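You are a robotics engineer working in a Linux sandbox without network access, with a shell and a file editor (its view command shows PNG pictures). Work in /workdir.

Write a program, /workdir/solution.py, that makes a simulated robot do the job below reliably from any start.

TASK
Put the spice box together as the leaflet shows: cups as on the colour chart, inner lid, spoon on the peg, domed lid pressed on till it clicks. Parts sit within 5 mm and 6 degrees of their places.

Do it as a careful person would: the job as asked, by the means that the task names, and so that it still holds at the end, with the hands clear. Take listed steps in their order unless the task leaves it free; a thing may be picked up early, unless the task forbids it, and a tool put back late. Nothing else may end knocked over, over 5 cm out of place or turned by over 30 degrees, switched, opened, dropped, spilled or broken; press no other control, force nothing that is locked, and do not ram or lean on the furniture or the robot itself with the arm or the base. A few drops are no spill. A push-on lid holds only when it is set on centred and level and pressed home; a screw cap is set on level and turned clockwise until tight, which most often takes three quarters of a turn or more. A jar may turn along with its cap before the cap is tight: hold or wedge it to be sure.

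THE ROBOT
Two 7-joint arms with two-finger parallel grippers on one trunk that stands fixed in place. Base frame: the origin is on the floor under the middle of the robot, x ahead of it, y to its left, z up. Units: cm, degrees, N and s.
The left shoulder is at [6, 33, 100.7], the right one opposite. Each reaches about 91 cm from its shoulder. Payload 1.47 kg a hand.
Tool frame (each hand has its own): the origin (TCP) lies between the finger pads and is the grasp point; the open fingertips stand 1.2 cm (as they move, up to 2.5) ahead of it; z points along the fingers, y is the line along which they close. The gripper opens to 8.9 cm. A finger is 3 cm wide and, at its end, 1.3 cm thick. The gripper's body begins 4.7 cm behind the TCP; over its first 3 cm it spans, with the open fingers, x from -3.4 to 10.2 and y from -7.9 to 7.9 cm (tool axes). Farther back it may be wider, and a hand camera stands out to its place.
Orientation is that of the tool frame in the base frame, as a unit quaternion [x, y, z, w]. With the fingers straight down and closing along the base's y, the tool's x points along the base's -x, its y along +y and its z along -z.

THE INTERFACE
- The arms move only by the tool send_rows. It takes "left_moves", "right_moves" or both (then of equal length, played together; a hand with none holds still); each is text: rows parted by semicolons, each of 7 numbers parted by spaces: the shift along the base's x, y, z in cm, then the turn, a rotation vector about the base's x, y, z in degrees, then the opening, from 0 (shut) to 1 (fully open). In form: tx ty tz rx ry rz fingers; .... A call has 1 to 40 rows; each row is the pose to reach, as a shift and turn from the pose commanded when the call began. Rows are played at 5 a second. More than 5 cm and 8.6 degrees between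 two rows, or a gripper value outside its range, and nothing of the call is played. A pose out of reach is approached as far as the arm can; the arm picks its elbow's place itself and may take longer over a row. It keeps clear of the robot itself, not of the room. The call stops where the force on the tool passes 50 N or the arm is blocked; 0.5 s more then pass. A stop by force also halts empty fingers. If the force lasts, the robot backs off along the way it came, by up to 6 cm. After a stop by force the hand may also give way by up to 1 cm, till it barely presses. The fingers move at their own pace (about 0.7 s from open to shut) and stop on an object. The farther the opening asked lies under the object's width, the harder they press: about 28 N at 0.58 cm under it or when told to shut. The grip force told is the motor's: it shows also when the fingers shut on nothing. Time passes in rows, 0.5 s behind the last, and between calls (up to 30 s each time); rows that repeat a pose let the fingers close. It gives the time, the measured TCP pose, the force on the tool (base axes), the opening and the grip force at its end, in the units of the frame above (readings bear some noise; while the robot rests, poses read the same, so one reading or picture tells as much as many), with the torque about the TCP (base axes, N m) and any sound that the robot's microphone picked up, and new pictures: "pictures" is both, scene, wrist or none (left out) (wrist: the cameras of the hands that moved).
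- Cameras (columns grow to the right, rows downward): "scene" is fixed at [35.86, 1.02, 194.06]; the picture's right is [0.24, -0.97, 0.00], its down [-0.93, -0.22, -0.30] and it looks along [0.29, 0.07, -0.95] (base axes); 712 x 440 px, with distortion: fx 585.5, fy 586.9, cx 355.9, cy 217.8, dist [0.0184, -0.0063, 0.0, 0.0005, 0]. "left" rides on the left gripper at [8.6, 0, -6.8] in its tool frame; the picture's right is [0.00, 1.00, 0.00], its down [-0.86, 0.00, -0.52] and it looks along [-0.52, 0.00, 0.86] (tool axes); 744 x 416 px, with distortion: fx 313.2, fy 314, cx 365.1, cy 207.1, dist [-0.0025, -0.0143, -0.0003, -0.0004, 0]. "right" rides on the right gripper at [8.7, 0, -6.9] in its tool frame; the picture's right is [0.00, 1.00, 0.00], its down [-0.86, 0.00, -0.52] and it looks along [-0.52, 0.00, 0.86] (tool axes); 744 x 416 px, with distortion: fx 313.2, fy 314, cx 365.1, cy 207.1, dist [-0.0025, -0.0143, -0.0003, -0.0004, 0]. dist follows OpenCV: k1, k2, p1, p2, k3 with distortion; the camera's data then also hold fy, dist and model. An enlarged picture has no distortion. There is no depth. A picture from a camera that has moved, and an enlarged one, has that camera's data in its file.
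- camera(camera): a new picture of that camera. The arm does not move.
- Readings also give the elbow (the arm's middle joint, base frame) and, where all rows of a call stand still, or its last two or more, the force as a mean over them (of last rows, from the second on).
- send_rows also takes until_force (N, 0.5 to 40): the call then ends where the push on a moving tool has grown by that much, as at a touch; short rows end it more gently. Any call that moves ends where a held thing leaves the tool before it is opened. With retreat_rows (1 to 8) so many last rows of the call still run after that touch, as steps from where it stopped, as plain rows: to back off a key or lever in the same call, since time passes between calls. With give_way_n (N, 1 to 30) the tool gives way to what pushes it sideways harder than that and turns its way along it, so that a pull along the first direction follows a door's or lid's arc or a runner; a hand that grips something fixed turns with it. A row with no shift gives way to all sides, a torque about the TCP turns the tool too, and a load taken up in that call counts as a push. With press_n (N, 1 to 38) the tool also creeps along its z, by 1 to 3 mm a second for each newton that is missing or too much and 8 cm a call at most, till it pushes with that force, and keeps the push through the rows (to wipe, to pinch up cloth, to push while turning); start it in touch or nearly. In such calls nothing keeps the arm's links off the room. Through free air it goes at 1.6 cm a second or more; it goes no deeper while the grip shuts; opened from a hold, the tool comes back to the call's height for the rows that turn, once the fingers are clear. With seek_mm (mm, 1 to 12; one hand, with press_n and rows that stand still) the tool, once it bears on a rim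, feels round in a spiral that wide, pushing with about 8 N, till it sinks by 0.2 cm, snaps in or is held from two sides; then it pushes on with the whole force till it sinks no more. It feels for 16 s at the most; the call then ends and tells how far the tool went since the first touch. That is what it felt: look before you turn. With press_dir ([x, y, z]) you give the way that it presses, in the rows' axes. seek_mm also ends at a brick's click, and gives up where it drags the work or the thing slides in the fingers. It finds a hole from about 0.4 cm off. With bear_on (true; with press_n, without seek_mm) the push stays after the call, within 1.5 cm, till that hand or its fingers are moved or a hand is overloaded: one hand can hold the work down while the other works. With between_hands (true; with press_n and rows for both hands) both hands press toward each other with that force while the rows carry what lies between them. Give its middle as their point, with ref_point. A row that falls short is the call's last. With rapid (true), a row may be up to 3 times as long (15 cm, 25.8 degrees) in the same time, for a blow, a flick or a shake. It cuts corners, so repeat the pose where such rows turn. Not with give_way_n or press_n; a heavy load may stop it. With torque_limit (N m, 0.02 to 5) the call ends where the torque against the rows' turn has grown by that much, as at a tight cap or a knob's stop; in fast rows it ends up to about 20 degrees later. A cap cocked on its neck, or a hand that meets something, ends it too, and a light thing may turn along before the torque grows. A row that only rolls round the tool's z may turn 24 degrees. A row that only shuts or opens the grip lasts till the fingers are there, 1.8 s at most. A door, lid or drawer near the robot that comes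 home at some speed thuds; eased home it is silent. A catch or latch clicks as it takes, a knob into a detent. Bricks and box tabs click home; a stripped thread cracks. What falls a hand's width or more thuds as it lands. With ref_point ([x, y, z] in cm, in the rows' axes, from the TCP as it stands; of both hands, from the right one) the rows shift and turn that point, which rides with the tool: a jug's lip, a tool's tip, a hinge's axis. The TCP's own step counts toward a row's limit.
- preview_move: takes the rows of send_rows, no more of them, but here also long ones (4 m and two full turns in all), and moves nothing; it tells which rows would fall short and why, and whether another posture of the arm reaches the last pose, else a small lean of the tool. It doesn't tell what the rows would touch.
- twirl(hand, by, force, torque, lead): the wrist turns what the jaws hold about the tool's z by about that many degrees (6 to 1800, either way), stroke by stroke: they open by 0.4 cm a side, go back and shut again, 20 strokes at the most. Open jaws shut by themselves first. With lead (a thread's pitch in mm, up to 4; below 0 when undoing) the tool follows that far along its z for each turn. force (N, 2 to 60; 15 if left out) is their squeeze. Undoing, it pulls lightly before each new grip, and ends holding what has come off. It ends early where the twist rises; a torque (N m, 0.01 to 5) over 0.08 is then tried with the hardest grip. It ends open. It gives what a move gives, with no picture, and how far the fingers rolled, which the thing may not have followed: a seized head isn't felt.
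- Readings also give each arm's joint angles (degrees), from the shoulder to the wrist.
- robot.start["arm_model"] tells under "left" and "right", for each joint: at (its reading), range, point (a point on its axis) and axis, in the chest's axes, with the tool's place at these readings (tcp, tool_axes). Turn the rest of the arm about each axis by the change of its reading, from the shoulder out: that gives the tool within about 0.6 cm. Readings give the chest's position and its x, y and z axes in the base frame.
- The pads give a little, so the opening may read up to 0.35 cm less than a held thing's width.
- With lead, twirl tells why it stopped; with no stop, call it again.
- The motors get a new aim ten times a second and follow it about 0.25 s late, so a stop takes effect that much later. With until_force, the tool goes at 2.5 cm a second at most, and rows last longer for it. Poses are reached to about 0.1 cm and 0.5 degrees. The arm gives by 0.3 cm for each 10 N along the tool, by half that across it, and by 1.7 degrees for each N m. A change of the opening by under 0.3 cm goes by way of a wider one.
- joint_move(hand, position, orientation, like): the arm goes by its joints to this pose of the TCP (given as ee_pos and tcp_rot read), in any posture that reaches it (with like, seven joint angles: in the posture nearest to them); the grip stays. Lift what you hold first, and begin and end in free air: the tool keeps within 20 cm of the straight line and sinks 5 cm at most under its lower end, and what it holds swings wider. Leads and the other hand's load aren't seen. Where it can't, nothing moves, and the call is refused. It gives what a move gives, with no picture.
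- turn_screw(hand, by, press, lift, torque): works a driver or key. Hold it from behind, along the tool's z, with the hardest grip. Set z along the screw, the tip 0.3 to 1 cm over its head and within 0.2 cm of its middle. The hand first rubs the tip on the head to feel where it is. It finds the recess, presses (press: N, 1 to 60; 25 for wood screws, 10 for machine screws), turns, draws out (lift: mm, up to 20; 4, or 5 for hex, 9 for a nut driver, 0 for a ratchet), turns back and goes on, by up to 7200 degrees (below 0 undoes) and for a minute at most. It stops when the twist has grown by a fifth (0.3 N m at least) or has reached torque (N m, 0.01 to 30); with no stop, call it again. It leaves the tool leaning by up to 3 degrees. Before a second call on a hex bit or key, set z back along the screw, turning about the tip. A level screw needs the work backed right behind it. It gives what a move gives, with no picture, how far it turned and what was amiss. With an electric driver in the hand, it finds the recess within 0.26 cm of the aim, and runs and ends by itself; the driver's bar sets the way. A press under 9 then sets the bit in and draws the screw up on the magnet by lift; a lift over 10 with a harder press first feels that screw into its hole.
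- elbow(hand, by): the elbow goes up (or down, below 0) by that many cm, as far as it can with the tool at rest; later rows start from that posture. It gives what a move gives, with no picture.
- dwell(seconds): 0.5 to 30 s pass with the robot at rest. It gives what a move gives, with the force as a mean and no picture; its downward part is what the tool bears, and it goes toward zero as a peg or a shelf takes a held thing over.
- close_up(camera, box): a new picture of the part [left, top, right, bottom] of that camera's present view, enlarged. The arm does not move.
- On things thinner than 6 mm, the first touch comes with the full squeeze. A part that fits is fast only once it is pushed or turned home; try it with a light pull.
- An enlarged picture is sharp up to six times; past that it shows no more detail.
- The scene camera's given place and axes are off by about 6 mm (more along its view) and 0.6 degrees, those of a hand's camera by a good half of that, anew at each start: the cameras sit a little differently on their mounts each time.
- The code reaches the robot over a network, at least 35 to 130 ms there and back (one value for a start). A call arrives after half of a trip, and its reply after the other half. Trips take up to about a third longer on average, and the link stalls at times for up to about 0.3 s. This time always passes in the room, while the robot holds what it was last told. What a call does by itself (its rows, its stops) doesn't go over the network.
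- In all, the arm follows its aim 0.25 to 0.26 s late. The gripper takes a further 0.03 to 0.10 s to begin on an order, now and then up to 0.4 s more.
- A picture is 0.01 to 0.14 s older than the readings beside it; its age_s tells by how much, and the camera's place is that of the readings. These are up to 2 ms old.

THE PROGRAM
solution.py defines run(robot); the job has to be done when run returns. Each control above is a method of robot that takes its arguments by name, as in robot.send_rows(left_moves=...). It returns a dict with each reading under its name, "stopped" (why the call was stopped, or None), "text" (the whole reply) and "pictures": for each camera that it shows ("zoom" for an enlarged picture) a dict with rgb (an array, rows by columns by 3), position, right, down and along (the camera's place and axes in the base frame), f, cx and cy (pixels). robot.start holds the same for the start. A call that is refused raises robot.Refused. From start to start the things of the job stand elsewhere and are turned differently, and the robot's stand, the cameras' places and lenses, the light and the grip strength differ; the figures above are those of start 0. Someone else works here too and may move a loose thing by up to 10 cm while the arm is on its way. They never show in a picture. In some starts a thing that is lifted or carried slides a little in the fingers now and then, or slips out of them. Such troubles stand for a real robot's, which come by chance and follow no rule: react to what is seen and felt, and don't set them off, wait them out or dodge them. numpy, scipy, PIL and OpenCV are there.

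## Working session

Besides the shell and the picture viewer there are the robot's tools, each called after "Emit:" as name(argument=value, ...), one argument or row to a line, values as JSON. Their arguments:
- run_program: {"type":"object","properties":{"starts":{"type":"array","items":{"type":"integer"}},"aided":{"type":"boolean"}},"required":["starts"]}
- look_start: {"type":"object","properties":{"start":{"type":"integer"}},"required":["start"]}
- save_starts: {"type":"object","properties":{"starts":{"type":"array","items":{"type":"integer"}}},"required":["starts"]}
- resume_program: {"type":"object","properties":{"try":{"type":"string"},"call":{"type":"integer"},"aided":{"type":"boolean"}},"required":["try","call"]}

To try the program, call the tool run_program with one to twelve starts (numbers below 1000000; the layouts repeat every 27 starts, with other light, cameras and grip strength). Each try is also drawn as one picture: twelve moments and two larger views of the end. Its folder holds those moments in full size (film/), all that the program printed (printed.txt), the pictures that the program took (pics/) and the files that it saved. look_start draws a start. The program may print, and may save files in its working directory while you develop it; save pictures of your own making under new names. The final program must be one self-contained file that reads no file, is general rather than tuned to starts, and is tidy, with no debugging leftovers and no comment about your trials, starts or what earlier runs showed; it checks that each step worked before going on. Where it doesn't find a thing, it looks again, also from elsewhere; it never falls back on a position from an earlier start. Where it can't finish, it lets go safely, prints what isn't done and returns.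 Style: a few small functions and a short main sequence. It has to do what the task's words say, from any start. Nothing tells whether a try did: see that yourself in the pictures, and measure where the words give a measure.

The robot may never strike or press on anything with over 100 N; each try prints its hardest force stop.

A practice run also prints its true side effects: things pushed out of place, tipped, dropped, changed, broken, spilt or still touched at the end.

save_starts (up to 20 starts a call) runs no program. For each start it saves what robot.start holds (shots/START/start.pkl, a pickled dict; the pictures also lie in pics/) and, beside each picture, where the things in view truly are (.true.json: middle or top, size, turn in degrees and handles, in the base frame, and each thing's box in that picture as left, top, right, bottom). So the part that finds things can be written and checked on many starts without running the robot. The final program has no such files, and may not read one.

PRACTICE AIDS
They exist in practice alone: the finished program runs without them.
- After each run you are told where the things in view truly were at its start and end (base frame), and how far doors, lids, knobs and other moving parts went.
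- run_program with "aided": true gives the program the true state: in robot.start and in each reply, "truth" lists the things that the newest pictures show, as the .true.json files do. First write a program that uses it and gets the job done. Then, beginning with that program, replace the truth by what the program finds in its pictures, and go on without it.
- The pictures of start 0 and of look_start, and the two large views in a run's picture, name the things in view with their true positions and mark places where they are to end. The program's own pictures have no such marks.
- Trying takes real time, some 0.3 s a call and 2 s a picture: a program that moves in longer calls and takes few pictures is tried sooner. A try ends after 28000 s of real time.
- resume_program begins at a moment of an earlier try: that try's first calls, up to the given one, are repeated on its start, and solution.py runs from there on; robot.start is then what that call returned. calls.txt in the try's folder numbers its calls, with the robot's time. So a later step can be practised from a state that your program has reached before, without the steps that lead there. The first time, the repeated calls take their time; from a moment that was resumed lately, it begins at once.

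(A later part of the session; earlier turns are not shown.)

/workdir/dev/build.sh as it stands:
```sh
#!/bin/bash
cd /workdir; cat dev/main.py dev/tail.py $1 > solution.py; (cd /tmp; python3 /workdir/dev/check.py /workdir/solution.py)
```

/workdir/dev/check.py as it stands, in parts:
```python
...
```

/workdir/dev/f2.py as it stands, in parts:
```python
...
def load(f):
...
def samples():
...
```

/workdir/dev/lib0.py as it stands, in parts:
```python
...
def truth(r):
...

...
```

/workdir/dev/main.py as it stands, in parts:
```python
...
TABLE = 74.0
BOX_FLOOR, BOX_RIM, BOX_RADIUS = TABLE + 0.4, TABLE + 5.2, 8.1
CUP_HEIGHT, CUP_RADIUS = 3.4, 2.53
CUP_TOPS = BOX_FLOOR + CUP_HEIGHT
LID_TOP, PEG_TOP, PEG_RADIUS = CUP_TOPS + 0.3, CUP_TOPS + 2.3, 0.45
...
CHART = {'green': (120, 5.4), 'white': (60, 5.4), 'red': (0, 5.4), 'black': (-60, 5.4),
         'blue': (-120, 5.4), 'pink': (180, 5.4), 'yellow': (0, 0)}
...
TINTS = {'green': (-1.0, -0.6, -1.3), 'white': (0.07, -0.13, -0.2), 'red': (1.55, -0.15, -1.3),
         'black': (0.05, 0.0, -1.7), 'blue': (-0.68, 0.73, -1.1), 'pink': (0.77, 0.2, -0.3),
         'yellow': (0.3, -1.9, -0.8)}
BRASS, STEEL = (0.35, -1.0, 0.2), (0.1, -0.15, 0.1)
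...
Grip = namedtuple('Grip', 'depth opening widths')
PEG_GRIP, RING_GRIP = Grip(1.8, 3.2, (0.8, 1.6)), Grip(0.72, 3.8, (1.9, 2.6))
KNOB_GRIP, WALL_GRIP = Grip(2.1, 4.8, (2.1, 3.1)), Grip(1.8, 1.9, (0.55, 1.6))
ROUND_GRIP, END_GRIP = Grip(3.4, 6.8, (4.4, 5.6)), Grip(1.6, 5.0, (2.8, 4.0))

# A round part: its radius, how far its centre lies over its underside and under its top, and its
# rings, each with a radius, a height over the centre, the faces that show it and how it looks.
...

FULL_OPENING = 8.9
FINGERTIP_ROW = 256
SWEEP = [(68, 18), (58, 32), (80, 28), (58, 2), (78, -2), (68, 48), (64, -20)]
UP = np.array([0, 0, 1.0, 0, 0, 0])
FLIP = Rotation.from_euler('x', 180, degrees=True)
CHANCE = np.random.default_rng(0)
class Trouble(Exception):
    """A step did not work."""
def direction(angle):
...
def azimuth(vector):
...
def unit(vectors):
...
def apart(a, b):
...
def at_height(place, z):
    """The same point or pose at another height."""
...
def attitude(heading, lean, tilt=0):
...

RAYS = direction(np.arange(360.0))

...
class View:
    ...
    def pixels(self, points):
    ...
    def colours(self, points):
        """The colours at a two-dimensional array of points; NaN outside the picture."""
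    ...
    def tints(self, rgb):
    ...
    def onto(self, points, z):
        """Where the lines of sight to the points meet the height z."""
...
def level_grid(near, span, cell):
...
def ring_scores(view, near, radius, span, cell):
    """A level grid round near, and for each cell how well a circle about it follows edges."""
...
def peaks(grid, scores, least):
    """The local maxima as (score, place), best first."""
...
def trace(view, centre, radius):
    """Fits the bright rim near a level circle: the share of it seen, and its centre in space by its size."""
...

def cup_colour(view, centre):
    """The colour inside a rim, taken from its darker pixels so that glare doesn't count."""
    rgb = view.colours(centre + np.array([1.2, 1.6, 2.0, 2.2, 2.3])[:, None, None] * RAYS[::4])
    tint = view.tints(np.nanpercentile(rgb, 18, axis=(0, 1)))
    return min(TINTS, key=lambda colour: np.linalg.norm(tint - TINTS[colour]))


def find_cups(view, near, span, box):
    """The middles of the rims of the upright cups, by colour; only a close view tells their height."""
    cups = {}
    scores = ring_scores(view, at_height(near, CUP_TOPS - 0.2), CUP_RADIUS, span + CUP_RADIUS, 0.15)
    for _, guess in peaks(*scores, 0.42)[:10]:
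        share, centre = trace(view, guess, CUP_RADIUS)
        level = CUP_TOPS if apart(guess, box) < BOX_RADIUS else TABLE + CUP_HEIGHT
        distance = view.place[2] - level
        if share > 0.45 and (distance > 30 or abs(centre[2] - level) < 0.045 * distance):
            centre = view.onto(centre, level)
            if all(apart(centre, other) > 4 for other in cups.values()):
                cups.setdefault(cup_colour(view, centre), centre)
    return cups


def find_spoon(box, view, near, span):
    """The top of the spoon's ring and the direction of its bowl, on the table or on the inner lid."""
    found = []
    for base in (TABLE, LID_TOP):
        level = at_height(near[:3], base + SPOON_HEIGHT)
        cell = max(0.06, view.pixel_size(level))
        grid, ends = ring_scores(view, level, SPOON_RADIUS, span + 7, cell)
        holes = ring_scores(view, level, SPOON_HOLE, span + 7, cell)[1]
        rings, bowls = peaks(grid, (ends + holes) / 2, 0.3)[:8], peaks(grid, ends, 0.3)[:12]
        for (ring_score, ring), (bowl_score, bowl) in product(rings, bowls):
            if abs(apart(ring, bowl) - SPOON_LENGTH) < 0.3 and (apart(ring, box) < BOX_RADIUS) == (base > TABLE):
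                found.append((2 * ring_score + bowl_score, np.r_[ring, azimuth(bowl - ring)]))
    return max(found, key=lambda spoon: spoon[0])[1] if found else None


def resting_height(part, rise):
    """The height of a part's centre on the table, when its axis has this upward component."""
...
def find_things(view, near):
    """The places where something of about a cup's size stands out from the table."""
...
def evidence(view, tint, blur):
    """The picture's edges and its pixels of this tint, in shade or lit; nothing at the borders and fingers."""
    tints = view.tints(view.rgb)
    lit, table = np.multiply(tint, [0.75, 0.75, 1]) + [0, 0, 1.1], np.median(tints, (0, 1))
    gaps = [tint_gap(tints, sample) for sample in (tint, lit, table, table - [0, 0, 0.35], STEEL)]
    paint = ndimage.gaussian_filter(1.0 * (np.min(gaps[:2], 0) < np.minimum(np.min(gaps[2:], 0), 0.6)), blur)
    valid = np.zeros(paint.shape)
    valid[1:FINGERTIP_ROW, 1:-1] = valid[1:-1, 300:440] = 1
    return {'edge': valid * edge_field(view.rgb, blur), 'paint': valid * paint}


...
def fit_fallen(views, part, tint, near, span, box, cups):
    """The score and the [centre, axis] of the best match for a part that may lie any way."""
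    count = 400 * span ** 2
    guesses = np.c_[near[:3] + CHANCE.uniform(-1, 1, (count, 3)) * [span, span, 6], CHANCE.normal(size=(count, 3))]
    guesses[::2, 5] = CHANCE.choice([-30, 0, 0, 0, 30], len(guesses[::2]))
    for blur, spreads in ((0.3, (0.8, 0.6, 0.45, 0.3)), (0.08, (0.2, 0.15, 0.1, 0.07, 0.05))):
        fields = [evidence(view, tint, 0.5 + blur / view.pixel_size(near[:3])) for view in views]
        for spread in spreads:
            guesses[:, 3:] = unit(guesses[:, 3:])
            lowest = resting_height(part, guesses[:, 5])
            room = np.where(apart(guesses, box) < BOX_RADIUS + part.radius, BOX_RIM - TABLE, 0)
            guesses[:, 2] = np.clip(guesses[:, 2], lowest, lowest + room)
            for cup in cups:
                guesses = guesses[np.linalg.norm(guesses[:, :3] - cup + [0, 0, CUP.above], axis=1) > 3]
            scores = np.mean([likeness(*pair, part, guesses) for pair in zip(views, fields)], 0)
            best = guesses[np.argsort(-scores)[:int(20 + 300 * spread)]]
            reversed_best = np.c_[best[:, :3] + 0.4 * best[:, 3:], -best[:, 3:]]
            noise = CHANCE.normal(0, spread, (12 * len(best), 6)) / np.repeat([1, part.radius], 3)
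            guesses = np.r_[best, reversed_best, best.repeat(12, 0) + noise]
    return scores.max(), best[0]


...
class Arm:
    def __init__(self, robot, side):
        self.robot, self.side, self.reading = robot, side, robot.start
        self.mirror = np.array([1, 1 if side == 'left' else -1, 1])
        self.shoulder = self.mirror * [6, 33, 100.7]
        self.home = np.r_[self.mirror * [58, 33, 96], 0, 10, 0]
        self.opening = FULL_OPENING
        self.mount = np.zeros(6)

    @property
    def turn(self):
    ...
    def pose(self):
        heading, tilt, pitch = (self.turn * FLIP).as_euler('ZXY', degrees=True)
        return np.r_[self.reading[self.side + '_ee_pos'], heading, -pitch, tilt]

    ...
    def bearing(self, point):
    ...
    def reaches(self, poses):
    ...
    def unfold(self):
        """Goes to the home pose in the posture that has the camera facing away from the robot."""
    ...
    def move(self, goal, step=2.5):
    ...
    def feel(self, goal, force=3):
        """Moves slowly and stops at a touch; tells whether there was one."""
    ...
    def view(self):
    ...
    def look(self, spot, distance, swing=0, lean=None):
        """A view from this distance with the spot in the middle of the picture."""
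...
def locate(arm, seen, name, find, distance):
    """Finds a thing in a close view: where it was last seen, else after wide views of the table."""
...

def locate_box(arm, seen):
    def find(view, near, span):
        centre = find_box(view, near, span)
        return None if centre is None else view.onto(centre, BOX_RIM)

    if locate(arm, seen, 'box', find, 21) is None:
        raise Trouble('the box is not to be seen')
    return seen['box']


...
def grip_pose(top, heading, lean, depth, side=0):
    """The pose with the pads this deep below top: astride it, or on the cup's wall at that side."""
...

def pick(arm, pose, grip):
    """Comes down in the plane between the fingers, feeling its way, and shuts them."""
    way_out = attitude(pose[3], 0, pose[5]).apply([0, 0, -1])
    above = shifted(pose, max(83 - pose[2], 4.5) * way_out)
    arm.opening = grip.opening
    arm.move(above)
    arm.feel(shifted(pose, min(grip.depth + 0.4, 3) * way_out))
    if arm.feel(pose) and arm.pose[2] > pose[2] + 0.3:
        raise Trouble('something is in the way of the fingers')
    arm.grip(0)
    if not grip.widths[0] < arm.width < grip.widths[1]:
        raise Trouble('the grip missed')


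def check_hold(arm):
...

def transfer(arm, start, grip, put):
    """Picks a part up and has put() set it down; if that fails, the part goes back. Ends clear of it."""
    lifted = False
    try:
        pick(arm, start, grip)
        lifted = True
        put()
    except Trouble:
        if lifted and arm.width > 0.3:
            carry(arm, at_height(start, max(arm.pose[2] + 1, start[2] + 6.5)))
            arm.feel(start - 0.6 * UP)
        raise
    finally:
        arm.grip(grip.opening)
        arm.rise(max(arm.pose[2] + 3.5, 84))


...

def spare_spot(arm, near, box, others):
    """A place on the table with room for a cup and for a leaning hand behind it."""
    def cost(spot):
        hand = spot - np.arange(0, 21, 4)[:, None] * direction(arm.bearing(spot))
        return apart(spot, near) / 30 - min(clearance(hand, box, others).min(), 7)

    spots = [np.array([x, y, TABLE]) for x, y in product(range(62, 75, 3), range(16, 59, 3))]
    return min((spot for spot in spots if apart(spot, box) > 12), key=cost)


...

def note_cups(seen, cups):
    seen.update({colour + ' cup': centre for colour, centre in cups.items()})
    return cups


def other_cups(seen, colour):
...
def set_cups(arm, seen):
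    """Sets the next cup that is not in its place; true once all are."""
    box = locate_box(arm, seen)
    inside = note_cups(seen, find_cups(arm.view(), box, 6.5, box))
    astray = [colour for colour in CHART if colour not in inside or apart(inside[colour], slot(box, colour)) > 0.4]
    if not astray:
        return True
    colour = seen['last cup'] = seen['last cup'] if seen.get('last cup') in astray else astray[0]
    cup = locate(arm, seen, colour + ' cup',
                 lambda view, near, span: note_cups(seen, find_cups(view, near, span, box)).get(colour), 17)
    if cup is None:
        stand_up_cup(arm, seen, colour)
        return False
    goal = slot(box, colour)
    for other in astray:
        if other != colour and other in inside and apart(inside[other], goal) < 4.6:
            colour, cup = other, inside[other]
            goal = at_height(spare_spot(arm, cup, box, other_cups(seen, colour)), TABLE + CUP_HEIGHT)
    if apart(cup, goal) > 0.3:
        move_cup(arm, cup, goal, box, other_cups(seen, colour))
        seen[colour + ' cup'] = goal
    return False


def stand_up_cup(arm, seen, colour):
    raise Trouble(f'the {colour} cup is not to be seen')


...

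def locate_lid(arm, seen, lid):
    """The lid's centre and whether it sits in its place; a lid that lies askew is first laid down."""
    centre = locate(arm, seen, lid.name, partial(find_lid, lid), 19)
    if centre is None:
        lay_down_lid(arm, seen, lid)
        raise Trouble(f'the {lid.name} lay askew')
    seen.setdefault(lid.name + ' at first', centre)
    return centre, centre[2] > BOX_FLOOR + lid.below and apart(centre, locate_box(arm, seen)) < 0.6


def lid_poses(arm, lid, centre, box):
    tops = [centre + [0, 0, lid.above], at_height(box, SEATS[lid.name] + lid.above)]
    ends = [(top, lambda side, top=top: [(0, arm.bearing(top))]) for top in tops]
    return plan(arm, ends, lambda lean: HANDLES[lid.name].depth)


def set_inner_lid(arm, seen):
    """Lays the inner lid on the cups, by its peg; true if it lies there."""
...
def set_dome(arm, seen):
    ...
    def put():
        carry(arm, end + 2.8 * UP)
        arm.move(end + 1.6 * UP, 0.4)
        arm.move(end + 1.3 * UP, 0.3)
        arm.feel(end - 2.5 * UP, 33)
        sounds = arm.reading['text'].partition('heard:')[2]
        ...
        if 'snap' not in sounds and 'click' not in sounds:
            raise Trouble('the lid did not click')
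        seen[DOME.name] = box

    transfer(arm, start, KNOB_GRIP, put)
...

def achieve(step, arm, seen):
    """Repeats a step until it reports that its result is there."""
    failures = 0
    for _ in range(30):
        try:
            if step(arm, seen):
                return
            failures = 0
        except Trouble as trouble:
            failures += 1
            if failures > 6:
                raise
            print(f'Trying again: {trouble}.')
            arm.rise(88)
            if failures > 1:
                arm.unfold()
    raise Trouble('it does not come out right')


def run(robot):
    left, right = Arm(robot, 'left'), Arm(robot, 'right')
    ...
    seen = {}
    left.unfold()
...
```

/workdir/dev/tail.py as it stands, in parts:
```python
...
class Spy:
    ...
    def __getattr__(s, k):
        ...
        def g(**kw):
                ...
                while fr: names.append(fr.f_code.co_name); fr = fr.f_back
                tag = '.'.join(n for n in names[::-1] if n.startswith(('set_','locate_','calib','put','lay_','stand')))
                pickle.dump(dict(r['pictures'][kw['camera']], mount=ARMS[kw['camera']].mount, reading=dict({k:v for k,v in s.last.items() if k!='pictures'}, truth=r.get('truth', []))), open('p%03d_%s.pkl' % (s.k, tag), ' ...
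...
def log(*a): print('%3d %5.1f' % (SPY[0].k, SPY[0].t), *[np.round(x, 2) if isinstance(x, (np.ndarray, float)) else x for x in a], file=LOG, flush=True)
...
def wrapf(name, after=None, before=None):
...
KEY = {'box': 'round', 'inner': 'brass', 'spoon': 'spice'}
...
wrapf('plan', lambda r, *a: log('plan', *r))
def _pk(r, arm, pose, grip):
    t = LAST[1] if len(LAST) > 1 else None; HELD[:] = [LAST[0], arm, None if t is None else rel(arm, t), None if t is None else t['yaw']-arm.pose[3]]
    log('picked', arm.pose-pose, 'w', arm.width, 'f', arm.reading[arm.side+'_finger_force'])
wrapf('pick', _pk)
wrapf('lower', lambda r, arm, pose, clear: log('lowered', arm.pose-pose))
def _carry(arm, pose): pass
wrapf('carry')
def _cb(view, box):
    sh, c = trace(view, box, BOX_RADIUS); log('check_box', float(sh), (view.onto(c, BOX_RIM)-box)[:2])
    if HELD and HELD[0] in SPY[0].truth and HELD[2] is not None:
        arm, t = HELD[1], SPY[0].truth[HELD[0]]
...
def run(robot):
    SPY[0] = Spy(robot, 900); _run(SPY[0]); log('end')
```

```bash
cd /workdir && cat > dev/f7.py <<'E'
import sys; sys.path.insert(0,'dev')
from f2 import *
fs=sorted(glob.glob('runs/026_*/c_*.pkl')+glob.glob('runs/026_*/wide*.pkl')+glob.glob('runs/023_start22[03]/c_*.pkl')+glob.glob('runs/023_start223/wide*.pkl'))+sorted(glob.glob('runs/021_start212/p1*.pkl'))
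W=[];N=0
for f in fs:
    v,T=load(f)
    for k in CHART:
        if k not in T: continue
        t=T[k]; c=np.array(t['centre']); x,y=v.pixels(c)
        if not(30<x<714 and 30<y<380): continue
        if t['tilt']>20:
            N+=1
            if t['tilt']<170 and N%3: continue
            box=np.array(T['round']['centre']) if 'round' in T else np.array([68,5,76.])
            for col,p in find_cups(v,c,3,box).items():
                if apart(p,c)<2.2: 
                    rgb=v.colours(p+np.array([1.2,1.6,2.0,2.2,2.3])[:,None,None]*RAYS[::4])
                    print(f[5:40],k,t['tilt'],'as',col,'share %.2f'%trace(v,p,CUP_RADIUS)[0],'dist %d'%(v.place[2]-77),v.tints(np.nanpercentile(rgb,18,axis=(0,1))))
        elif k=='white' and c[2]<77:
            p=c+[0,0,1.7]; s,p=trace(v,p,CUP_RADIUS); rgb=v.colours(p+np.array([1.2,1.6,2.0,2.2,2.3])[:,None,None]*RAYS[::4]); W.append([s,*v.tints(np.nanpercentile(rgb,18,axis=(0,1)))])
print(N,len(W),np.percentile(W,[2,20,50,98],axis=0))
E
python3 dev/f7.py
```

```text
023_start220/c_white0.pkl white 180 as white share 0.86 dist 30 [ 0.08 -0.22  0.38]
023_start220/c_white1.pkl white 180 as white share 0.86 dist 29 [ 0.07 -0.22  0.39]
023_start220/c_white2.pkl white 180 as white share 0.90 dist 29 [ 0.08 -0.21  0.37]
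023_start223/c_black0.pkl black 180 as white share 0.73 dist 21 [ 0.03 -0.14  0.25]
023_start223/c_black1.pkl black 180 as white share 0.77 dist 23 [ 0.03 -0.14  0.31]
023_start223/c_black2.pkl black 180 as white share 0.66 dist 23 [ 0.03 -0.14  0.13]
023_start223/wide0.pkl black 180 as white share 0.57 dist 37 [ 0.03 -0.13  0.35]
023_start223/wide2.pkl black 180 as white share 0.66 dist 37 [ 0.03 -0.14  0.41]
026_start243/c_blue1.pkl white 90 as white share 0.69 dist 23 [ 0.16 -0.14 -0.26]
026_start244/c_green0.pkl green 180 as white share 0.56 dist 20 [ 0.07 -0.19  0.29]
026_start244/c_green1.pkl green 180 as white share 0.76 dist 22 [ 0.06 -0.19  0.28]
026_start244/c_green2.pkl green 180 as white share 0.80 dist 22 [ 0.07 -0.2   0.31]
026_start244/c_green3.pkl green 180 as white share 0.87 dist 21 [ 0.07 -0.2   0.34]
026_start244/c_red2.pkl green 180 as white share 0.66 dist 22 [ 0.06 -0.19  0.37]
026_start244/c_red3.pkl green 180 as white share 0.72 dist 21 [ 0.08 -0.19  0.27]
026_start244/c_white2.pkl green 180 as white share 0.84 dist 22 [ 0.06 -0.19  0.29]
026_start244/c_white3.pkl green 180 as white share 0.84 dist 21 [ 0.06 -0.19  0.3 ]
026_start244/wide0.pkl green 180 as white share 0.53 dist 37 [ 0.01 -0.18  0.15]
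026_start244/wide1.pkl green 180 as white share 0.74 dist 36 [ 0.06 -0.19  0.23]
026_start244/wide2.pkl green 180 as white share 0.51 dist 37 [ 0.06 -0.15  0.33]
026_start244/wide3.pkl green 180 as white share 0.81 dist 36 [ 0.05 -0.2   0.2 ]
026_start244/wide4.pkl green 180 as white share 0.64 dist 37 [ 0.06 -0.18  0.28]
021_start212/p102_set_cups.locate_b red 180 as white share 0.53 dist 22 [ 0.14 -0.22  0.27]
021_start212/p103_set_cups.pkl red 180 as white share 0.51 dist 22 [ 0.14 -0.22  0.26]
021_start212/p107_set_cups.pkl red 180 as white share 0.81 dist 36 [ 0.14 -0.22  0.26]
021_start212/p111_set_cups.pkl red 180 as white share 0.91 dist 36 [ 0.14 -0.22  0.32]
021_start212/p113_set_cups.pkl red 180 as white share 0.71 dist 36 [ 0.14 -0.22  0.19]
021_start212/p115_set_cups.pkl red 180 as white share 0.81 dist 36 [ 0.14 -0.22  0.08]
021_start212/p117_set_cups.pkl red 180 as white share 0.82 dist 36 [ 0.14 -0.21  0.28]
021_start212/p123_set_cups.locate_b red 180 as white share 0.47 dist 22 [ 0.14 -0.22  0.28]
021_start212/p124_set_cups.pkl red 180 as white share 0.49 dist 22 [ 0.14 -0.22  0.27]
021_start212/p128_set_cups.pkl red 180 as white share 0.88 dist 36 [ 0.15 -0.22  0.28]
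021_start212/p132_set_cups.pkl red 180 as white share 0.90 dist 36 [ 0.14 -0.22  0.31]
021_start212/p134_set_cups.pkl red 180 as white share 0.71 dist 36 [ 0.15 -0.22  0.2 ]
021_start212/p136_set_cups.pkl red 180 as white share 0.79 dist 36 [ 0.14 -0.22  0.09]
021_start212/p138_set_cups.pkl red 180 as white share 0.85 dist 36 [ 0.14 -0.21  0.28]
021_start212/p144_set_cups.locate_b red 180 as white share 0.58 dist 23 [ 0.13 -0.22  0.26]
021_start212/p145_set_cups.pkl red 180 as white share 0.57 dist 23 [ 0.14 -0.22  0.26]
021_start212/p149_set_cups.pkl red 180 as white share 0.86 dist 36 [ 0.15 -0.22  0.26]
021_start212/p153_set_cups.pkl red 180 as white share 0.86 dist 36 [ 0.15 -0.22  0.31]
021_start212/p155_set_cups.pkl red 180 as white share 0.68 dist 36 [ 0.14 -0.23  0.2 ]
021_start212/p157_set_cups.pkl red 180 as white share 0.81 dist 36 [ 0.14 -0.22  0.08]
021_start212/p159_set_cups.pkl red 180 as white share 0.83 dist 36 [ 0.14 -0.21  0.28]
021_start212/p165_set_cups.locate_b red 180 as white share 0.52 dist 22 [ 0.14 -0.22  0.27]
021_start212/p166_set_cups.pkl red 180 as white share 0.49 dist 22 [ 0.14 -0.22  0.28]
021_start212/p170_set_cups.pkl red 180 as white share 0.84 dist 36 [ 0.15 -0.22  0.26]
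021_start212/p174_set_cups.pkl red 180 as white share 0.88 dist 36 [ 0.14 -0.22  0.34]
021_start212/p176_set_cups.pkl red 180 as white share 0.69 dist 36 [ 0.14 -0.22  0.19]
021_start212/p178_set_cups.pkl red 180 as white share 0.80 dist 36 [ 0.14 -0.21  0.09]
021_start212/p180_set_cups.pkl red 180 as white share 0.85 dist 36 [ 0.14 -0.21  0.28]
021_start212/p186_set_cups.locate_b red 180 as white share 0.48 dist 22 [ 0.14 -0.22  0.29]
021_start212/p187_set_cups.pkl red 180 as white share 0.47 dist 22 [ 0.14 -0.23  0.28]
021_start212/p191_set_cups.pkl red 180 as white share 0.87 dist 36 [ 0.15 -0.22  0.26]
021_start212/p195_set_cups.pkl red 180 as white share 0.90 dist 36 [ 0.14 -0.21  0.32]
021_start212/p197_set_cups.pkl red 180 as white share 0.75 dist 36 [ 0.15 -0.22  0.2 ]
021_start212/p199_set_cups.pkl red 180 as white share 0.81 dist 36 [ 0.14 -0.22  0.08]
538 70 [[ 0.24  0.02 -0.37 -0.94]
 [ 0.51  0.09 -0.17 -0.18]
 [ 0.65  0.1  -0.16  0.02]
 [ 0.99  0.32 -0.08  0.3 ]]
```

```bash
cd /workdir && cat > dev/f8.py <<'E'
import sys; sys.path.insert(0,'dev')
from f2 import *
fs=sorted(glob.glob('runs/026_*/c_*.pkl')+glob.glob('runs/026_*/wide*.pkl')+glob.glob('runs/023_start22[03]/c_*.pkl')+glob.glob('runs/023_start223/wide*.pkl'))+sorted(glob.glob('runs/021_start212/p1[0-3]*.pkl'))
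for d in sorted(glob.glob('runs/024_*')+glob.glob('runs/021_*')): fs+=sorted(glob.glob(d+'/p*set_cups*.pkl'))[1:40:4]
R=np.array([1.6,2.0,2.2,2.3,2.4,2.53,2.65,2.8]); D={};cells={'white':[],'base':[]}
for f in fs:
    try: v,T=load(f)
    except Exception as e: continue
    for k in CHART:
        if k not in T: continue
        t=T[k]; c=np.array(t['centre']); x,y=v.pixels(c)
        if not(45<x<700 and 45<y<225): continue
        kind='base' if t['tilt']>170 else 'white' if k=='white' and t['tilt']<3 and c[2]<77 else None
        if kind:
            s,p=trace(v,c+[0,0,1.7],CUP_RADIUS)
            if s<0.45: continue
            sh=np.log(v.colours(p+R[:,None,None]*RAYS[::3]).mean(-1)+10)
            key=(kind,'far' if v.place[2]-77>30 else 'near')
            D.setdefault(key,[]).append(np.r_[np.nanmedian(sh-sh[5],1), np.nanmean(sh[5]-sh[2]>0.05), np.nanmean(abs(sh[5]-sh[2])), np.nanmean(abs(np.diff(sh[5]))), np.nanmean(abs(sh[0]-sh[2]))])
            g=level_grid(p,3.2,0.1); cells[kind].append(np.nan_to_num(v.colours(g))[:,:,::-1].astype(np.uint8))
for k,v in D.items(): print(k,len(v)); print(np.percentile(v,[0,5,50,95,100],axis=0))
rng=np.random.default_rng(0); rows=[]
for k,n in (('white',4),('base',2)):
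    idx=rng.choice(len(cells[k]),n*19)
    rows+=[np.hstack([cells[k][i][:64,:64] for i in idx[j*19:j*19+19]]) for j in range(n)]
cv2.imwrite('pics/m1.png',np.vstack(rows))
E
python3 dev/f8.py
```

```text
('base', 'far') 14
[[-0.09 -0.07 -0.06 -0.03 -0.01  0.   -0.36 -0.89  0.    0.04  0.02  0.05]
 [-0.07 -0.07 -0.05 -0.02 -0.01  0.   -0.35 -0.87  0.03  0.05  0.02  0.06]
 [-0.02 -0.01  0.01  0.02  0.02  0.   -0.22 -0.61  0.16  0.07  0.03  0.07]
 [ 0.06  0.06  0.06  0.05  0.05  0.   -0.08 -0.31  0.53  0.12  0.04  0.1 ]
 [ 0.08  0.09  0.08  0.07  0.06  0.   -0.06 -0.28  0.55  0.12  0.04  0.1 ]]
('base', 'near') 11
[[-0.02  0.    0.01  0.02  0.02  0.   -0.52 -0.93  0.    0.05  0.02  0.02]
 [-0.01  0.    0.02  0.03  0.02  0.   -0.47 -0.87  0.    0.05  0.02  0.03]
 [ 0.04  0.04  0.06  0.05  0.04  0.   -0.34 -0.54  0.06  0.07  0.02  0.06]
 [ 0.15  0.16  0.15  0.11  0.08  0.   -0.2  -0.43  0.14  0.22  0.03  0.11]
 [ 0.22  0.24  0.21  0.15  0.09  0.   -0.19 -0.42  0.15  0.29  0.03  0.12]]
('white', 'far') 9
[[-0.25 -0.28 -0.24 -0.15 -0.08  0.   -0.31 -0.73  0.55  0.14  0.04  0.13]
 [-0.24 -0.26 -0.22 -0.14 -0.08  0.   -0.3  -0.7   0.58  0.14  0.04  0.13]
 [-0.2  -0.18 -0.13 -0.1  -0.06  0.   -0.24 -0.42  0.69  0.22  0.05  0.16]
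 [-0.11 -0.12 -0.09 -0.06 -0.03  0.   -0.16 -0.24  0.86  0.32  0.08  0.18]
 [-0.06 -0.12 -0.08 -0.06 -0.02  0.   -0.16 -0.23  0.94  0.33  0.09  0.18]]
('white', 'near') 139
[[-0.51 -0.44 -0.43 -0.44 -0.42  0.   -1.16 -1.06  0.49  0.14  0.03  0.09]
 [-0.47 -0.35 -0.27 -0.24 -0.22  0.   -0.71 -0.66  0.59  0.16  0.04  0.2 ]
 [-0.33 -0.22 -0.14 -0.11 -0.07  0.   -0.37 -0.46  0.73  0.22  0.07  0.23]
 [-0.24 -0.17 -0.08 -0.04 -0.01  0.   -0.22 -0.34  0.83  0.33  0.12  0.25]
 [-0.08 -0.06 -0.04 -0.02  0.02  0.   -0.19 -0.28  0.98  0.48  0.14  0.27]]
```

View /workdir/pics/m1.png

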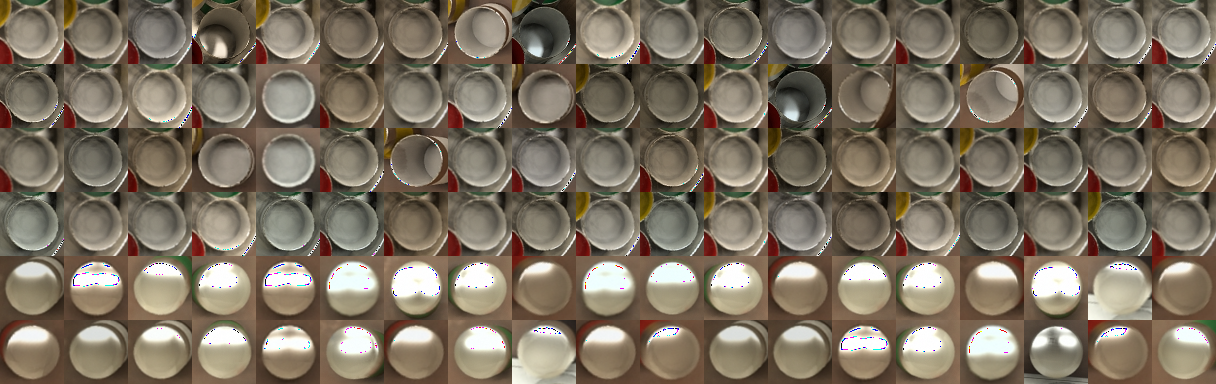

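```bash
cd /workdir && python3 - <<'E'
import pickle
p=pickle.load(open('runs/024_start230/'+sorted(__import__('os').listdir('runs/024_start230'))[-8],'rb')); print(list(p['reading'].keys()))
E
python3 - <<'E'
import re,glob,numpy as np
D=[]
for f in glob.glob('/workdir/runs/024_*/log.txt'):
    lid=None
    for l in open(f):
        m=re.search(r'located (inner lid|domed lid|box) \[([^\]]*)\]',l)
        if m:
            v=np.array(m.group(2).split(),float)
            if m.group(1)=='box':
                if lid is not None: D.append((lid[0],np.linalg.norm(v[:2]-lid[1][:2])))
                lid=None
            elif v[2]>77: lid=(m.group(1),v)
for k in ('inner lid','domed lid'): print(k,np.round(np.sort([d for n,d in D if n==k]),2))
E
```

```text
['stopped', 'text', 'time', 'left_ee_pos', 'left_tcp_rot', 'left_contact_force', 'left_wrist_torque', 'left_gripper_width', 'left_finger_force', 'left_joint angles', 'left_elbow', 'right_ee_pos', 'right_tcp_rot', 'right_contact_force', 'right_wrist_torque', 'right_gripper_width', 'right_finger_force', 'right_joint angles', 'right_elbow', "right joints allow a turn about the tool's z of", 'chest position', 'chest axes', 'truth']
inner lid [0.01 0.02 0.03 0.04 0.04 0.05 0.05 0.05 0.05 0.06 0.07 0.08 0.08 0.08
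 0.08 0.09 0.09 0.09 0.1  0.1  0.11 0.11 0.11 0.11 0.11 0.11 0.11 0.11
 0.11 0.11 0.11 0.13 0.13 0.13 0.13 0.14 0.14 0.14 0.14 0.15 0.15 0.16
 0.16 0.16 0.16 0.18 0.18 0.18 0.18 0.18]
domed lid [0.   0.01 0.01 0.02 0.02 0.02 0.02 0.03 0.04 0.05 0.05 0.06]
```

```bash
cd /workdir && python3 - <<'E'
s=open('dev/main.py').read()
def sub(a,b,n=1):
    global s
    assert s.count(a)>=1,a
    s=s.replace(a,b) if n==0 else s.replace(a,b,n)
def block(a,b,new):
    global s
    i=s.index(a); j=s.index(b,i); s=s[:i]+new+s[j:]

block("# A round part: its radius","FULL_OPENING =",'''# A round part: its radius, how far its centre lies over its underside and under its top, its grip,
# and the rings that it is known by: radius, height, the faces that show it, what to look for, weight.
Part = namedtuple('Part', 'name radius below above grip rings')
CUP = Part('cup', 2.6, 1.7, 1.7, WALL_GRIP, [
    (2.55, 1.7, 'top side', 'edge', 1), (2.6, 1.0, 'side', 'edge', 1), (2.6, -0.6, 'side', 'edge', 1),
    (2.5, -1.3, 'base', 'edge', 1), (1.8, 1.7, 'top', 'paint', 1), (2.6, 0.2, 'side', 'paint', 3),
    (1.8, -1.7, 'base', 'paint', -0.5), (2.6, -1.1, 'side', 'paint', -1), (2.6, 1.4, 'side', 'paint', -1)])
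INNER_LID = Part('inner lid', 7.75, 0.3, 2.0, PEG_GRIP, [
    (7.8, 0, 'top', 'edge', 1), (7.3, 0, 'top', 'paint', 0.7), (4, 0, 'top', 'paint', 0.5),
    (8.3, 0, 'top', 'paint', -0.5), (0.5, 2.0, 'top', 'edge', 0.3)])
DOME = Part('domed lid', 8.22, 1.4, 3.9, KNOB_GRIP, [
    (8.25, 0, 'top', 'edge', 1), (1.3, 2.7, 'top', 'edge', 0.5), (0.8, 2.7, 'top', 'paint', 0.7),
    (1.9, 2.4, 'top', 'paint', -0.5)])
SEATS = {INNER_LID.name: LID_TOP, DOME.name: BOX_RIM + 0.4}

''')
sub("HANDLES[lid.name].depth","lid.grip.depth")
sub("ROUND_GRIP, END_GRIP = Grip(3.4, 6.8, (4.4, 5.6)), Grip(1.6, 5.0, (2.8, 4.0))","ROUND_GRIP, END_GRIP = Grip(3.5, 6.6, (4.4, 5.6)), Grip(1.9, 4.8, (2.6, 4.0))")
sub("UP = np.array([0, 0, 1.0, 0, 0, 0])","RIGHTING_HEADING = -55\nUP = np.array([0, 0, 1.0, 0, 0, 0])")
sub('''RAYS = direction''','''def as_pose(position, turn):
    heading, tilt, pitch = (turn * FLIP).as_euler('ZXY', degrees=True)
    return np.r_[position, heading, -pitch, tilt]


RAYS = direction''')
sub('''        heading, tilt, pitch = (self.turn * FLIP).as_euler('ZXY', degrees=True)
        return np.r_[self.reading[self.side + '_ee_pos'], heading, -pitch, tilt]''','''        return as_pose(self.reading[self.side + '_ee_pos'], self.turn)''')
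block("def cup_colour","def find_spoon",'''def cup_colour(view, centre):
    """The colour inside a rim, from its darker pixels so that glare doesn't count; a cup's base has no bright rim."""
    rgb = view.colours(centre + np.array([1.2, 1.6, 2.0, 2.2, 2.3, CUP_RADIUS])[:, None, None] * RAYS[::4])
    tint = view.tints(np.nanpercentile(rgb[:5], 18, axis=(0, 1)))
    colour = min(TINTS, key=lambda colour: np.linalg.norm(tint - TINTS[colour]))
    has_rim = np.mean(rgb[5].sum(-1) > 1.05 * rgb[3].sum(-1)) > 0.3
    return colour if has_rim or colour != 'white' else 'upturned'


def find_cups(view, near, span, box):
    """The middles of the rims of the upright cups, by colour; only a close view tells their height."""
    cups = {}
    scores = ring_scores(view, at_height(near, CUP_TOPS - 0.2), CUP_RADIUS, span + CUP_RADIUS, 0.15)
    for _, guess in peaks(*scores, 0.42)[:10]:
        share, centre = trace(view, guess, CUP_RADIUS)
        level = CUP_TOPS if apart(guess, box) < BOX_RADIUS else TABLE + CUP_HEIGHT
        distance = view.place[2] - level
        if share > 0.45 and (distance > 30 or abs(centre[2] - level) < 0.045 * distance):
            if all(apart(centre, other) > 4 for other in cups.values()):
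                cups.setdefault(cup_colour(view, centre), view.onto(centre, level))
    return cups


''')
sub("all(apart(centre, other) > 4 for other in cups.values())","all(apart(guess, other) > 4 for other in cups.values())")
sub("valid[1:FINGERTIP_ROW, 1:-1] = valid[1:-1, 300:440] = 1","valid[1:FINGERTIP_ROW, 1:-1] = valid[1:-20, 260:470] = 1")
sub("    guesses[::2, 5] = CHANCE.choice([-30, 0, 0, 0, 30], len(guesses[::2]))\n","    guesses[:, 5] = CHANCE.choice([-30, -1, 0, 0, 0, 0, 1, 2, 30] if part is CUP else [3, 8], count)\n")
sub('''        self.mount = np.zeros(6)
''','''        self.mount = np.zeros(6)
        self.let_go_at = self.home
''')
sub('''def locate_box(''','''def locate_fallen(arm, part, tint, box, cups):
    """The [centre, axis] of a part that lies any way: in the box, where the hand let go or where a thing shows."""
    def places():
        yield from ((box, 8), (arm.let_go_at[:3], 6))
        tried = list(cups)
        for spot in [arm.let_go_at[:3], *(arm.mirror * [x, y, TABLE] for x, y in SWEEP)] if part is CUP else []:
            for place in sorted(find_things(arm.look(spot, 35), spot), key=partial(apart, spot)):
                in_range = 50 < place[0] < 93 and -15 < place[1] < 68 and apart(place, box) > BOX_RADIUS + 2
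                if in_range and all(apart(place, other) > 3 for other in tried):
                    tried.append(place)
                    yield place, 3

    for place, span in places():
        ahead, aside = direction(arm.bearing(place) + np.array([0, 90]))
        views = [arm.look(place - 4 * ahead + offset * aside, 18 + span / 2, lean=lean)
                 for offset, lean in ((0, 12), (10, 30), (-10, 30))]
        score, found = fit_fallen(views, part, tint, at_height(place, BOX_RIM - 1), span, box, cups)
        if score > 0.68:
            return found
    raise Trouble(f'the {part.name} is not to be seen')


def locate_box(''')
sub('''def pick(arm, pose, grip):
    """Comes down in the plane between the fingers, feeling its way, and shuts them."""
    way_out = attitude(pose[3], 0, pose[5]).apply([0, 0, -1])
''','''def ways_to_hold(part):
    """The grips and their poses for a part that stands upright with its centre at the origin."""
    for heading in range(0, 360, 10):
        for lean, side in product(range(0, 41, 5), (1, -1) if part is CUP else (0,)):
            yield part.grip, grip_pose(np.array([0, 0, part.above]), heading, lean, part.grip.depth, side)
        if part is CUP:
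            for lean in range(-170, 181, 10):
                yield ROUND_GRIP, np.r_[attitude(heading, lean).apply([0, 0, -1.2]), heading, lean, 0]
            for tilt, shift in product((-90, 90), (-0.7, 0, 0.7)):
                yield END_GRIP, np.r_[attitude(heading, 0, tilt).apply([shift, 0, -3]), heading, 0, tilt]


def hand_room(pose, opening, box, cups):
    """How far the open fingers and the hand's body stay from the table, the box's wall and the cups."""
    fingers = [(x, side * (opening / 2 + out * (1.5 - z / 8)), z)
               for x, side, out, z in product((-1.5, 0, 1.5), (-1, 1), (0, 0.5, 1), (2.2, 1, 0, -2))]
    body = list(product((-3.4, 0, 3.4, 7, 10.2), (-7.9, -4, 0, 4, 7.9), [-4.7]))
    points = pose[:3] + attitude(*pose[3:]).apply(fingers + body)
    gaps = [points[:, 2] - TABLE, np.maximum(abs(apart(points, box) - BOX_RADIUS) - 0.1, points[:, 2] - BOX_RIM)]
    return np.min(gaps + [np.maximum(apart(points, cup) - CUP.radius, points[:, 2] - cup[2]) for cup in cups])


def plan_righting(arm, part, found, spot, heading, box, cups):
    """The grip and the poses to pick a fallen part and to set it down at the spot, as upright as can be."""
    tipped = Rotation.align_vectors([found[3:]], [[0, 0, 1]])[0]
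    plans = []
    for grip, hold in ways_to_hold(part):
        start = as_pose(found[:3] + tipped.apply(hold[:3]), tipped * attitude(*hold[3:]))
        swing, lean = abs(start[3] - arm.bearing(start)), np.clip(hold[4], 0, 65)
        if swing < 150 and -25 < start[4] < 50 and abs(start[5]) < 35:
            turn = attitude(heading, lean) * attitude(*hold[3:]).inv()
            rise = turn.apply([0, 0, 1])[2]
            end = np.r_[at_height(spot, resting_height(part, rise)) + turn.apply(hold[:3]), heading, lean, 0]
            if arm.reaches(np.array([start, end, start + 8 * UP, end + 8 * UP])).all():
                squeeze = max(0, 0.3 - hand_room(start, grip.opening, box, cups))
                awkward = swing / 100 + np.hypot(*start[4:]) / 40 + abs(hold[4]) / 40 * (grip is part.grip)
                plans.append((8 * squeeze + 3 * (1 - rise) + awkward + CHANCE.uniform(0, 0.4), grip, start, end))
    if not plans:
        raise Trouble('out of reach')
    return min(plans, key=lambda option: option[0])[1:]


def pick(arm, pose, grip, way_out=UP[:3]):
    """Comes down in the plane between the fingers, feeling its way, and shuts them."""
    across = attitude(*pose[3:]).apply([0, 1, 0])
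    way_out = unit(way_out - (way_out @ across) * across)
''')
sub("def transfer(arm, start, grip, put):","def transfer(arm, start, grip, put, way_out=UP[:3]):")
sub("        pick(arm, start, grip)\n","        pick(arm, start, grip, way_out)\n")
sub('''    finally:
        arm.grip(grip.opening)
''','''    finally:
        arm.let_go_at = arm.pose
        arm.grip(grip.opening)
''')
sub("hand = spot - np.arange(0, 21, 4)[:, None] * direction(arm.bearing(spot))","hand = spot - np.arange(0, 21, 4)[:, None] * direction(RIGHTING_HEADING)")
sub("def spare_spot(arm, near, box, others):","def spare_spot(near, box, others):")
sub("product(range(62, 75, 3), range(16, 59, 3))","product(range(60, 73, 3), range(25, 56, 3))")
sub("spare_spot(arm, cup, box,","spare_spot(cup, box,")
sub('''    cup = locate(arm, seen, colour + ' cup',
                 lambda view, near, span: note_cups(seen, find_cups(view, near, span, box)).get(colour), 17)
    if cup is None:
        stand_up_cup(arm, seen, colour)
        return False
''','''    cup = locate(arm, seen, colour + ' cup',
                 lambda view, near, span: note_cups(seen, find_cups(view, near, span, box)).get(colour), 17)
    if cup is None or seen['failures'] > 2:
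        others = other_cups(seen, colour)
        found = locate_fallen(arm, CUP, TINTS[colour], box, others)
        seen[colour + ' cup'] = spot = spare_spot(found, box, others)
        set_upright(arm, CUP, found, spot, RIGHTING_HEADING, box, others)
        return False
''')
block("def stand_up_cup","def lid_poses",'''def locate_lid(arm, seen, lid):
    """The lid's centre and whether it sits in its place; a lid that lies askew is first laid back."""
    centre = locate(arm, seen, lid.name, partial(find_lid, lid), 19)
    if centre is not None and centre[2] < BOX_FLOOR + lid.below:
        seen.setdefault(lid.name + ' at first', centre)
        return centre, False
    if centre is not None and apart(centre, locate_box(arm, seen)) < 0.4 and (lid is INNER_LID or 'click' in seen):
        return centre, True
    if lid.name + ' at first' not in seen:
        raise Trouble(f'the {lid.name} is not to be seen')
    found = locate_fallen(arm, lid, BRASS, seen['box'], [])
    seen[lid.name] = spot = seen[lid.name + ' at first']
    set_upright(arm, lid, found, spot, arm.bearing(spot), seen['box'], [])
    raise Trouble(f'the {lid.name} lay askew')


''')
sub('''def note_cups(''','''def set_upright(arm, part, found, spot, heading, box, cups):
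    """Takes a fallen part to a free spot and turns it toward upright; an upturned cup needs two goes."""
    grip, start, end = plan_righting(arm, part, found, spot, heading, box, cups)

    def put():
        carry(arm, at_height(end, 87))
        arm.move(end + 1.5 * UP, 1)
        arm.feel(end - UP)

    transfer(arm, start, grip, put, found[3:] if grip is part.grip else UP[:3])


def note_cups(''')
sub("        seen[DOME.name] = box\n","        seen[DOME.name] = seen['click'] = box\n")
block("def achieve","def run(",'''def achieve(step, arm, seen):
    """Repeats a step until it reports that its result is there."""
    seen['failures'] = 0
    for _ in range(40):
        try:
            if step(arm, seen):
                return
            seen['failures'] = 0
        except Trouble as trouble:
            seen['failures'] += 1
            if seen['failures'] > 6:
                raise
            print(f'Trying again: {trouble}.')
            arm.rise(88)
            if seen['failures'] > 1:
                arm.unfold()
    raise Trouble('it does not come out right')


''')
open('dev/main.py','w').write(s)

t=open('dev/tail.py').read()
t=t.replace("def _pk(r, arm, pose, grip):","def _pk(r, arm, pose, grip, *a):")
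t=t.replace("wrapf('pick', _pk)","""wrapf('pick', _pk)
def _ff(r, views, part, tint, near, span, box, cups):
    k = [c for c in TINTS if TINTS[c] == tint]; k = k[0] if k else KEY.get(part.name.split()[0], 'domed'); t = SPY[0].truth.get(k)
    log('fallen', k, 'near', near[:2], span, 'score', float(r[0]), r[1][:3], 'tilt %d az %d' % (np.degrees(np.arccos(r[1][5])), azimuth(r[1][3:])), *(['err', r[1][:3]-t['centre'], 'true tilt', t['tilt']] if t else []))
wrapf('fit_fallen', _ff)
wrapf('plan_righting', lambda r, arm, part, found, spot, heading, box, cups: log('righting', r[0].opening, r[1], r[2], 'room', float(hand_room(r[1], r[0].opening, box, cups))))
wrapf('locate_fallen')""")
t=t.replace("('set_','locate_','calib','put','lay_','stand')","('set_','locate_','calib','put')")
open('dev/tail.py','w').write(t)
E
cat > dev/sab.py <<'E'

# ---- saboteur: lets go of parts in mid-carry
_carry0 = carry; SAB = {'n': 0, 'rng': None}
def carry(arm, pose):
    if SAB['rng'] is None:
        SAB['rng'] = np.random.default_rng(int(1000*sum(SPY[0].start['left_ee_pos'])) % 2**31)
        SAB['when'] = set(SAB['rng'].choice(8, 3, replace=False).tolist()); SAB['lids'] = {k: 1 for k in ('set_inner_lid', 'set_spoon', 'set_dome')}
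    rng = SAB['rng']; fr = sys._getframe(1); names = []
    while fr: names.append(fr.f_code.co_name); fr = fr.f_back
    if names[0] == 'put' and 'set_upright' not in names:
        if 'move_cup' in names: hit = SAB['n'] in SAB['when']; SAB['n'] += 1
        else: hit = SAB['lids'].pop(names[2], 0)
        if hit:
            arm.rise(pose[2]); a = arm.pose; share = rng.uniform(0.3, 1.0) if 'move_cup' in names else rng.uniform(0.5, 1.0)
            change = pose-a; n = int(np.linalg.norm(change[:3])/1.8)+3; sh = np.linspace(0, 1, n+1)[1:]; k = min(int(share*n), n-1)
            turns = attitude(*(a+sh[:, None]*change).T[3:])*arm.turn.inv(); rows = np.c_[sh[:, None]*change[:3], turns.as_rotvec(degrees=True)]
            rows = rows[:k+1]; rows = np.r_[rows, rows[-1:], rows[-1:]]
            op = [(0 if i < k-1 else (arm.width+0.8)/8.9) for i in range(len(rows))]
            arm.reading = arm.robot.send_rows(**{arm.side+'_moves': ';'.join(' '.join('%.3f' % v for v in [*r, o]) for r, o in zip(rows, op))})
            arm.grip(arm.width+0.5); arm.grip(0); log('SABOTAGE', names[2], arm.pose[:3], 'w', arm.width); check_hold(arm)
    _carry0(arm, pose)
E
dev/build.sh dev/sab.py; sed -i 's/Spy(robot, 900)/Spy(robot, 1300)/' dev/tail.py; dev/build.sh dev/sab.py
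cat > dev/f9.py <<'E'
import sys; sys.path.insert(0,'dev')
from f2 import *
class R: start={}
arm=Arm(R,'left')
AZ={'240black':-14,'240blue':151,'240yellow':-107,'241black':-168,'241blue':61,'241pink':33,'241yellow':30,'242pink':-66,'243black':9,'243yellow':159,'244black':149,'244pink':159,'245pink':63,'223red':25}
for run,col,T,vs,ws in samples():
    t=T[col]; c=np.array(t['centre']); box=at_height(np.array(T['round']['centre']),BOX_RIM)
    cups=[np.array(T[k]['centre'])+[0,0,1.7] for k in CHART if k in T and k!=col and T[k]['centre'][2]<79]
    tl=np.radians(t['tilt']); a=direction(AZ.get(run+col,120))*np.sin(tl)+[0,0,np.cos(tl)]
    f=np.r_[c,a]; spot=spare_spot(f,box,cups); t0=time.time()
    g,s,e=plan_righting(arm,CUP,f,spot,RIGHTING_HEADING,box,cups)
    print(run,col,t['tilt'],c,g.opening,s[3:],e,'room %.2f %.1fs'%(hand_room(s,g.opening,box,cups),time.time()-t0))
E
python3 dev/f9.py
```

```text
240 black 90 [62.2  5.1 76.9] 6.6 [-14. -10.   4.] [ 71.38  52.89  76.82 -55.    65.     0.  ] room -0.06 0.7s
240 blue 90 [70.3 10.6 77. ] 6.6 [-29.  50.  -9.] [ 72.    52.    78.17 -55.     0.     0.  ] room -0.02 0.8s
240 green 90 [71.7 38.6 76.6] 6.6 [120.  -0.  -0.] [ 71.38  52.89  77.15 -55.    65.     0.  ] room 1.60 0.8s
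240 white 90 [59.7 46.5 76.6] 6.6 [120. -10.   0.] [ 59.38  46.89  76.82 -55.    65.     0.  ] room 1.35 0.6s
240 yellow 90 [66.1  1.9 77. ] 4.8 [-17.   7.  -0.] [ 72.4   51.43  79.6  -55.     0.     0.  ] room 0.00 0.6s
241 black 90 [63.5  5.2 76.9] 4.8 [-78.   8.   0.] [ 72.   52.   79.6 -55.    0.    0. ] room 0.09 0.8s
241 blue 90 [69.8  8.6 76.9] 4.8 [-29.   1.   0.] [ 72.4   51.43  79.6  -55.     0.     0.  ] room 0.90 0.7s
241 green 90 [71.8 38.4 76.6] 6.6 [120.  -0.  -0.] [ 71.38  52.89  77.15 -55.    65.     0.  ] room 1.60 0.9s
241 pink 90 [67.7  1.5 77. ] 4.8 [-57.  13.   0.] [ 71.6   52.57  79.6  -55.     0.     0.  ] room 0.08 0.8s
241 white 90 [59.5 46.6 76.6] 6.6 [120. -10.  10.] [ 59.38  46.89  76.82 -55.    65.     0.  ] room 0.59 0.9s
241 yellow 90 [74.   4.6 77. ] 4.8 [-60.  30.  -0.] [ 72.   52.   79.6 -55.    0.    0. ] room 0.11 0.8s
242 blue 90 [71.6 38.5 76.6] 6.6 [120. -10. -10.] [ 71.38  52.89  76.82 -55.    65.     0.  ] room 0.59 0.6s
242 green 90 [60.5 47.2 76.6] 6.6 [120.  -0.  -0.] [ 59.38  46.89  77.15 -55.    65.     0.  ] room 1.60 0.5s
242 pink 90 [67.6 -0.4 77. ] 4.8 [24.  6.  0.] [ 72.4   51.43  79.6  -55.     0.     0.  ] room 0.33 0.4s
243 black 90 [64.  29.5 76.6] 6.6 [  9. -10.   1.] [ 59.38  25.89  76.82 -55.    65.     0.  ] room 1.28 0.4s
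243 blue 90 [61.  46.9 76.6] 6.6 [120. -10.   0.] [ 59.38  46.89  76.82 -55.    65.     0.  ] room 1.35 0.4s
243 red 90 [70.4  9.2 76.9] 6.6 [120. -20. -10.] [ 71.38  55.89  76.43 -55.    65.     0.  ] room 0.04 0.5s
243 white 90 [72.7 39.2 76.5] 6.6 [120. -10.   0.] [ 71.38  55.89  76.82 -55.    65.     0.  ] room 1.25 0.5s
243 yellow 90 [63.6  3.6 77. ] 6.6 [-21.  10. -11.] [ 72.    55.    78.06 -55.     0.     0.  ] room 0.10 0.4s
244 black 90 [70.   3.2 76.9] 6.6 [-31.  30.  -1.] [ 72.   52.   78.3 -55.    0.    0. ] room 0.56 0.5s
244 green 180 [63.7 34.3 75.7] 6.6 [-10. -10.  -0.] [ 71.38  52.89  77.46 -55.    65.     0.  ] room 0.45 0.5s
244 pink 90 [63.7  4.5 76.9] 6.6 [-21.  10. -11.] [ 72.    52.    78.06 -55.     0.     0.  ] room 0.32 0.4s
244 red 90 [70.9 39.  76.6] 6.6 [120.  -0.  -0.] [ 71.38  49.89  77.15 -55.    65.     0.  ] room 1.21 0.7s
244 white 90 [58.6 45.7 76.5] 6.6 [120.  -0.  -0.] [ 59.38  46.89  77.15 -55.    65.     0.  ] room 1.50 0.6s
244 yellow 6 [73.1  3.6 81.1] 1.9 [-20.15   9.6   -3.85] [ 70.14  50.87  78.22 -55.     5.     0.  ] room 2.21 0.7s
245 blue 90 [59.2 46.2 76.6] 6.6 [120.  -0.  -0.] [ 59.38  46.89  77.15 -55.    65.     0.  ] room 1.60 0.5s
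245 green 90 [72.1 38.8 76.6] 6.6 [120. -10.   0.] [ 71.38  49.89  76.82 -55.    65.     0.  ] room 1.35 0.4s
245 pink 90 [71.1  6.6 77. ] 6.6 [ 63. -10. -13.] [ 71.38  52.89  76.82 -55.    65.     0.  ] room 0.05 0.4s
245 red 90 [69.5  1.  77. ] 6.6 [120. -10. -20.] [ 71.38  52.89  76.82 -55.    65.     0.  ] room -0.05 0.4s
245 white 90 [62.1 31.3 76.6] 6.6 [120. -10.   0.] [ 71.38  52.89  76.82 -55.    65.     0.  ] room 1.35 0.4s
223 red 90 [73.3 34.1 76.6] 6.6 [25. -0. 15.] [ 65.38  52.89  77.15 -55.    65.     0.  ] room -0.10 0.4s/workdir/dev/f9.py:11: UserWarning: Gimbal lock detected. Setting third angle to zero since it is not possible to uniquely determine all angles.
  g,s,e=plan_righting(arm,CUP,f,spot,RIGHTING_HEADING,box,cups)
Traceback (most recent call last):
  File "/workdir/dev/f9.py", line 11, in <module>
    g,s,e=plan_righting(arm,CUP,f,spot,RIGHTING_HEADING,box,cups)
          ~~~~~~~~~~~~~^^^^^^^^^^^^^^^^^^^^^^^^^^^^^^^^^^^^^^^^^^
  File "/workdir/dev/main.py", line 596, in plan_righting
    raise Trouble('out of reach')
main.Trouble: out of reach
```

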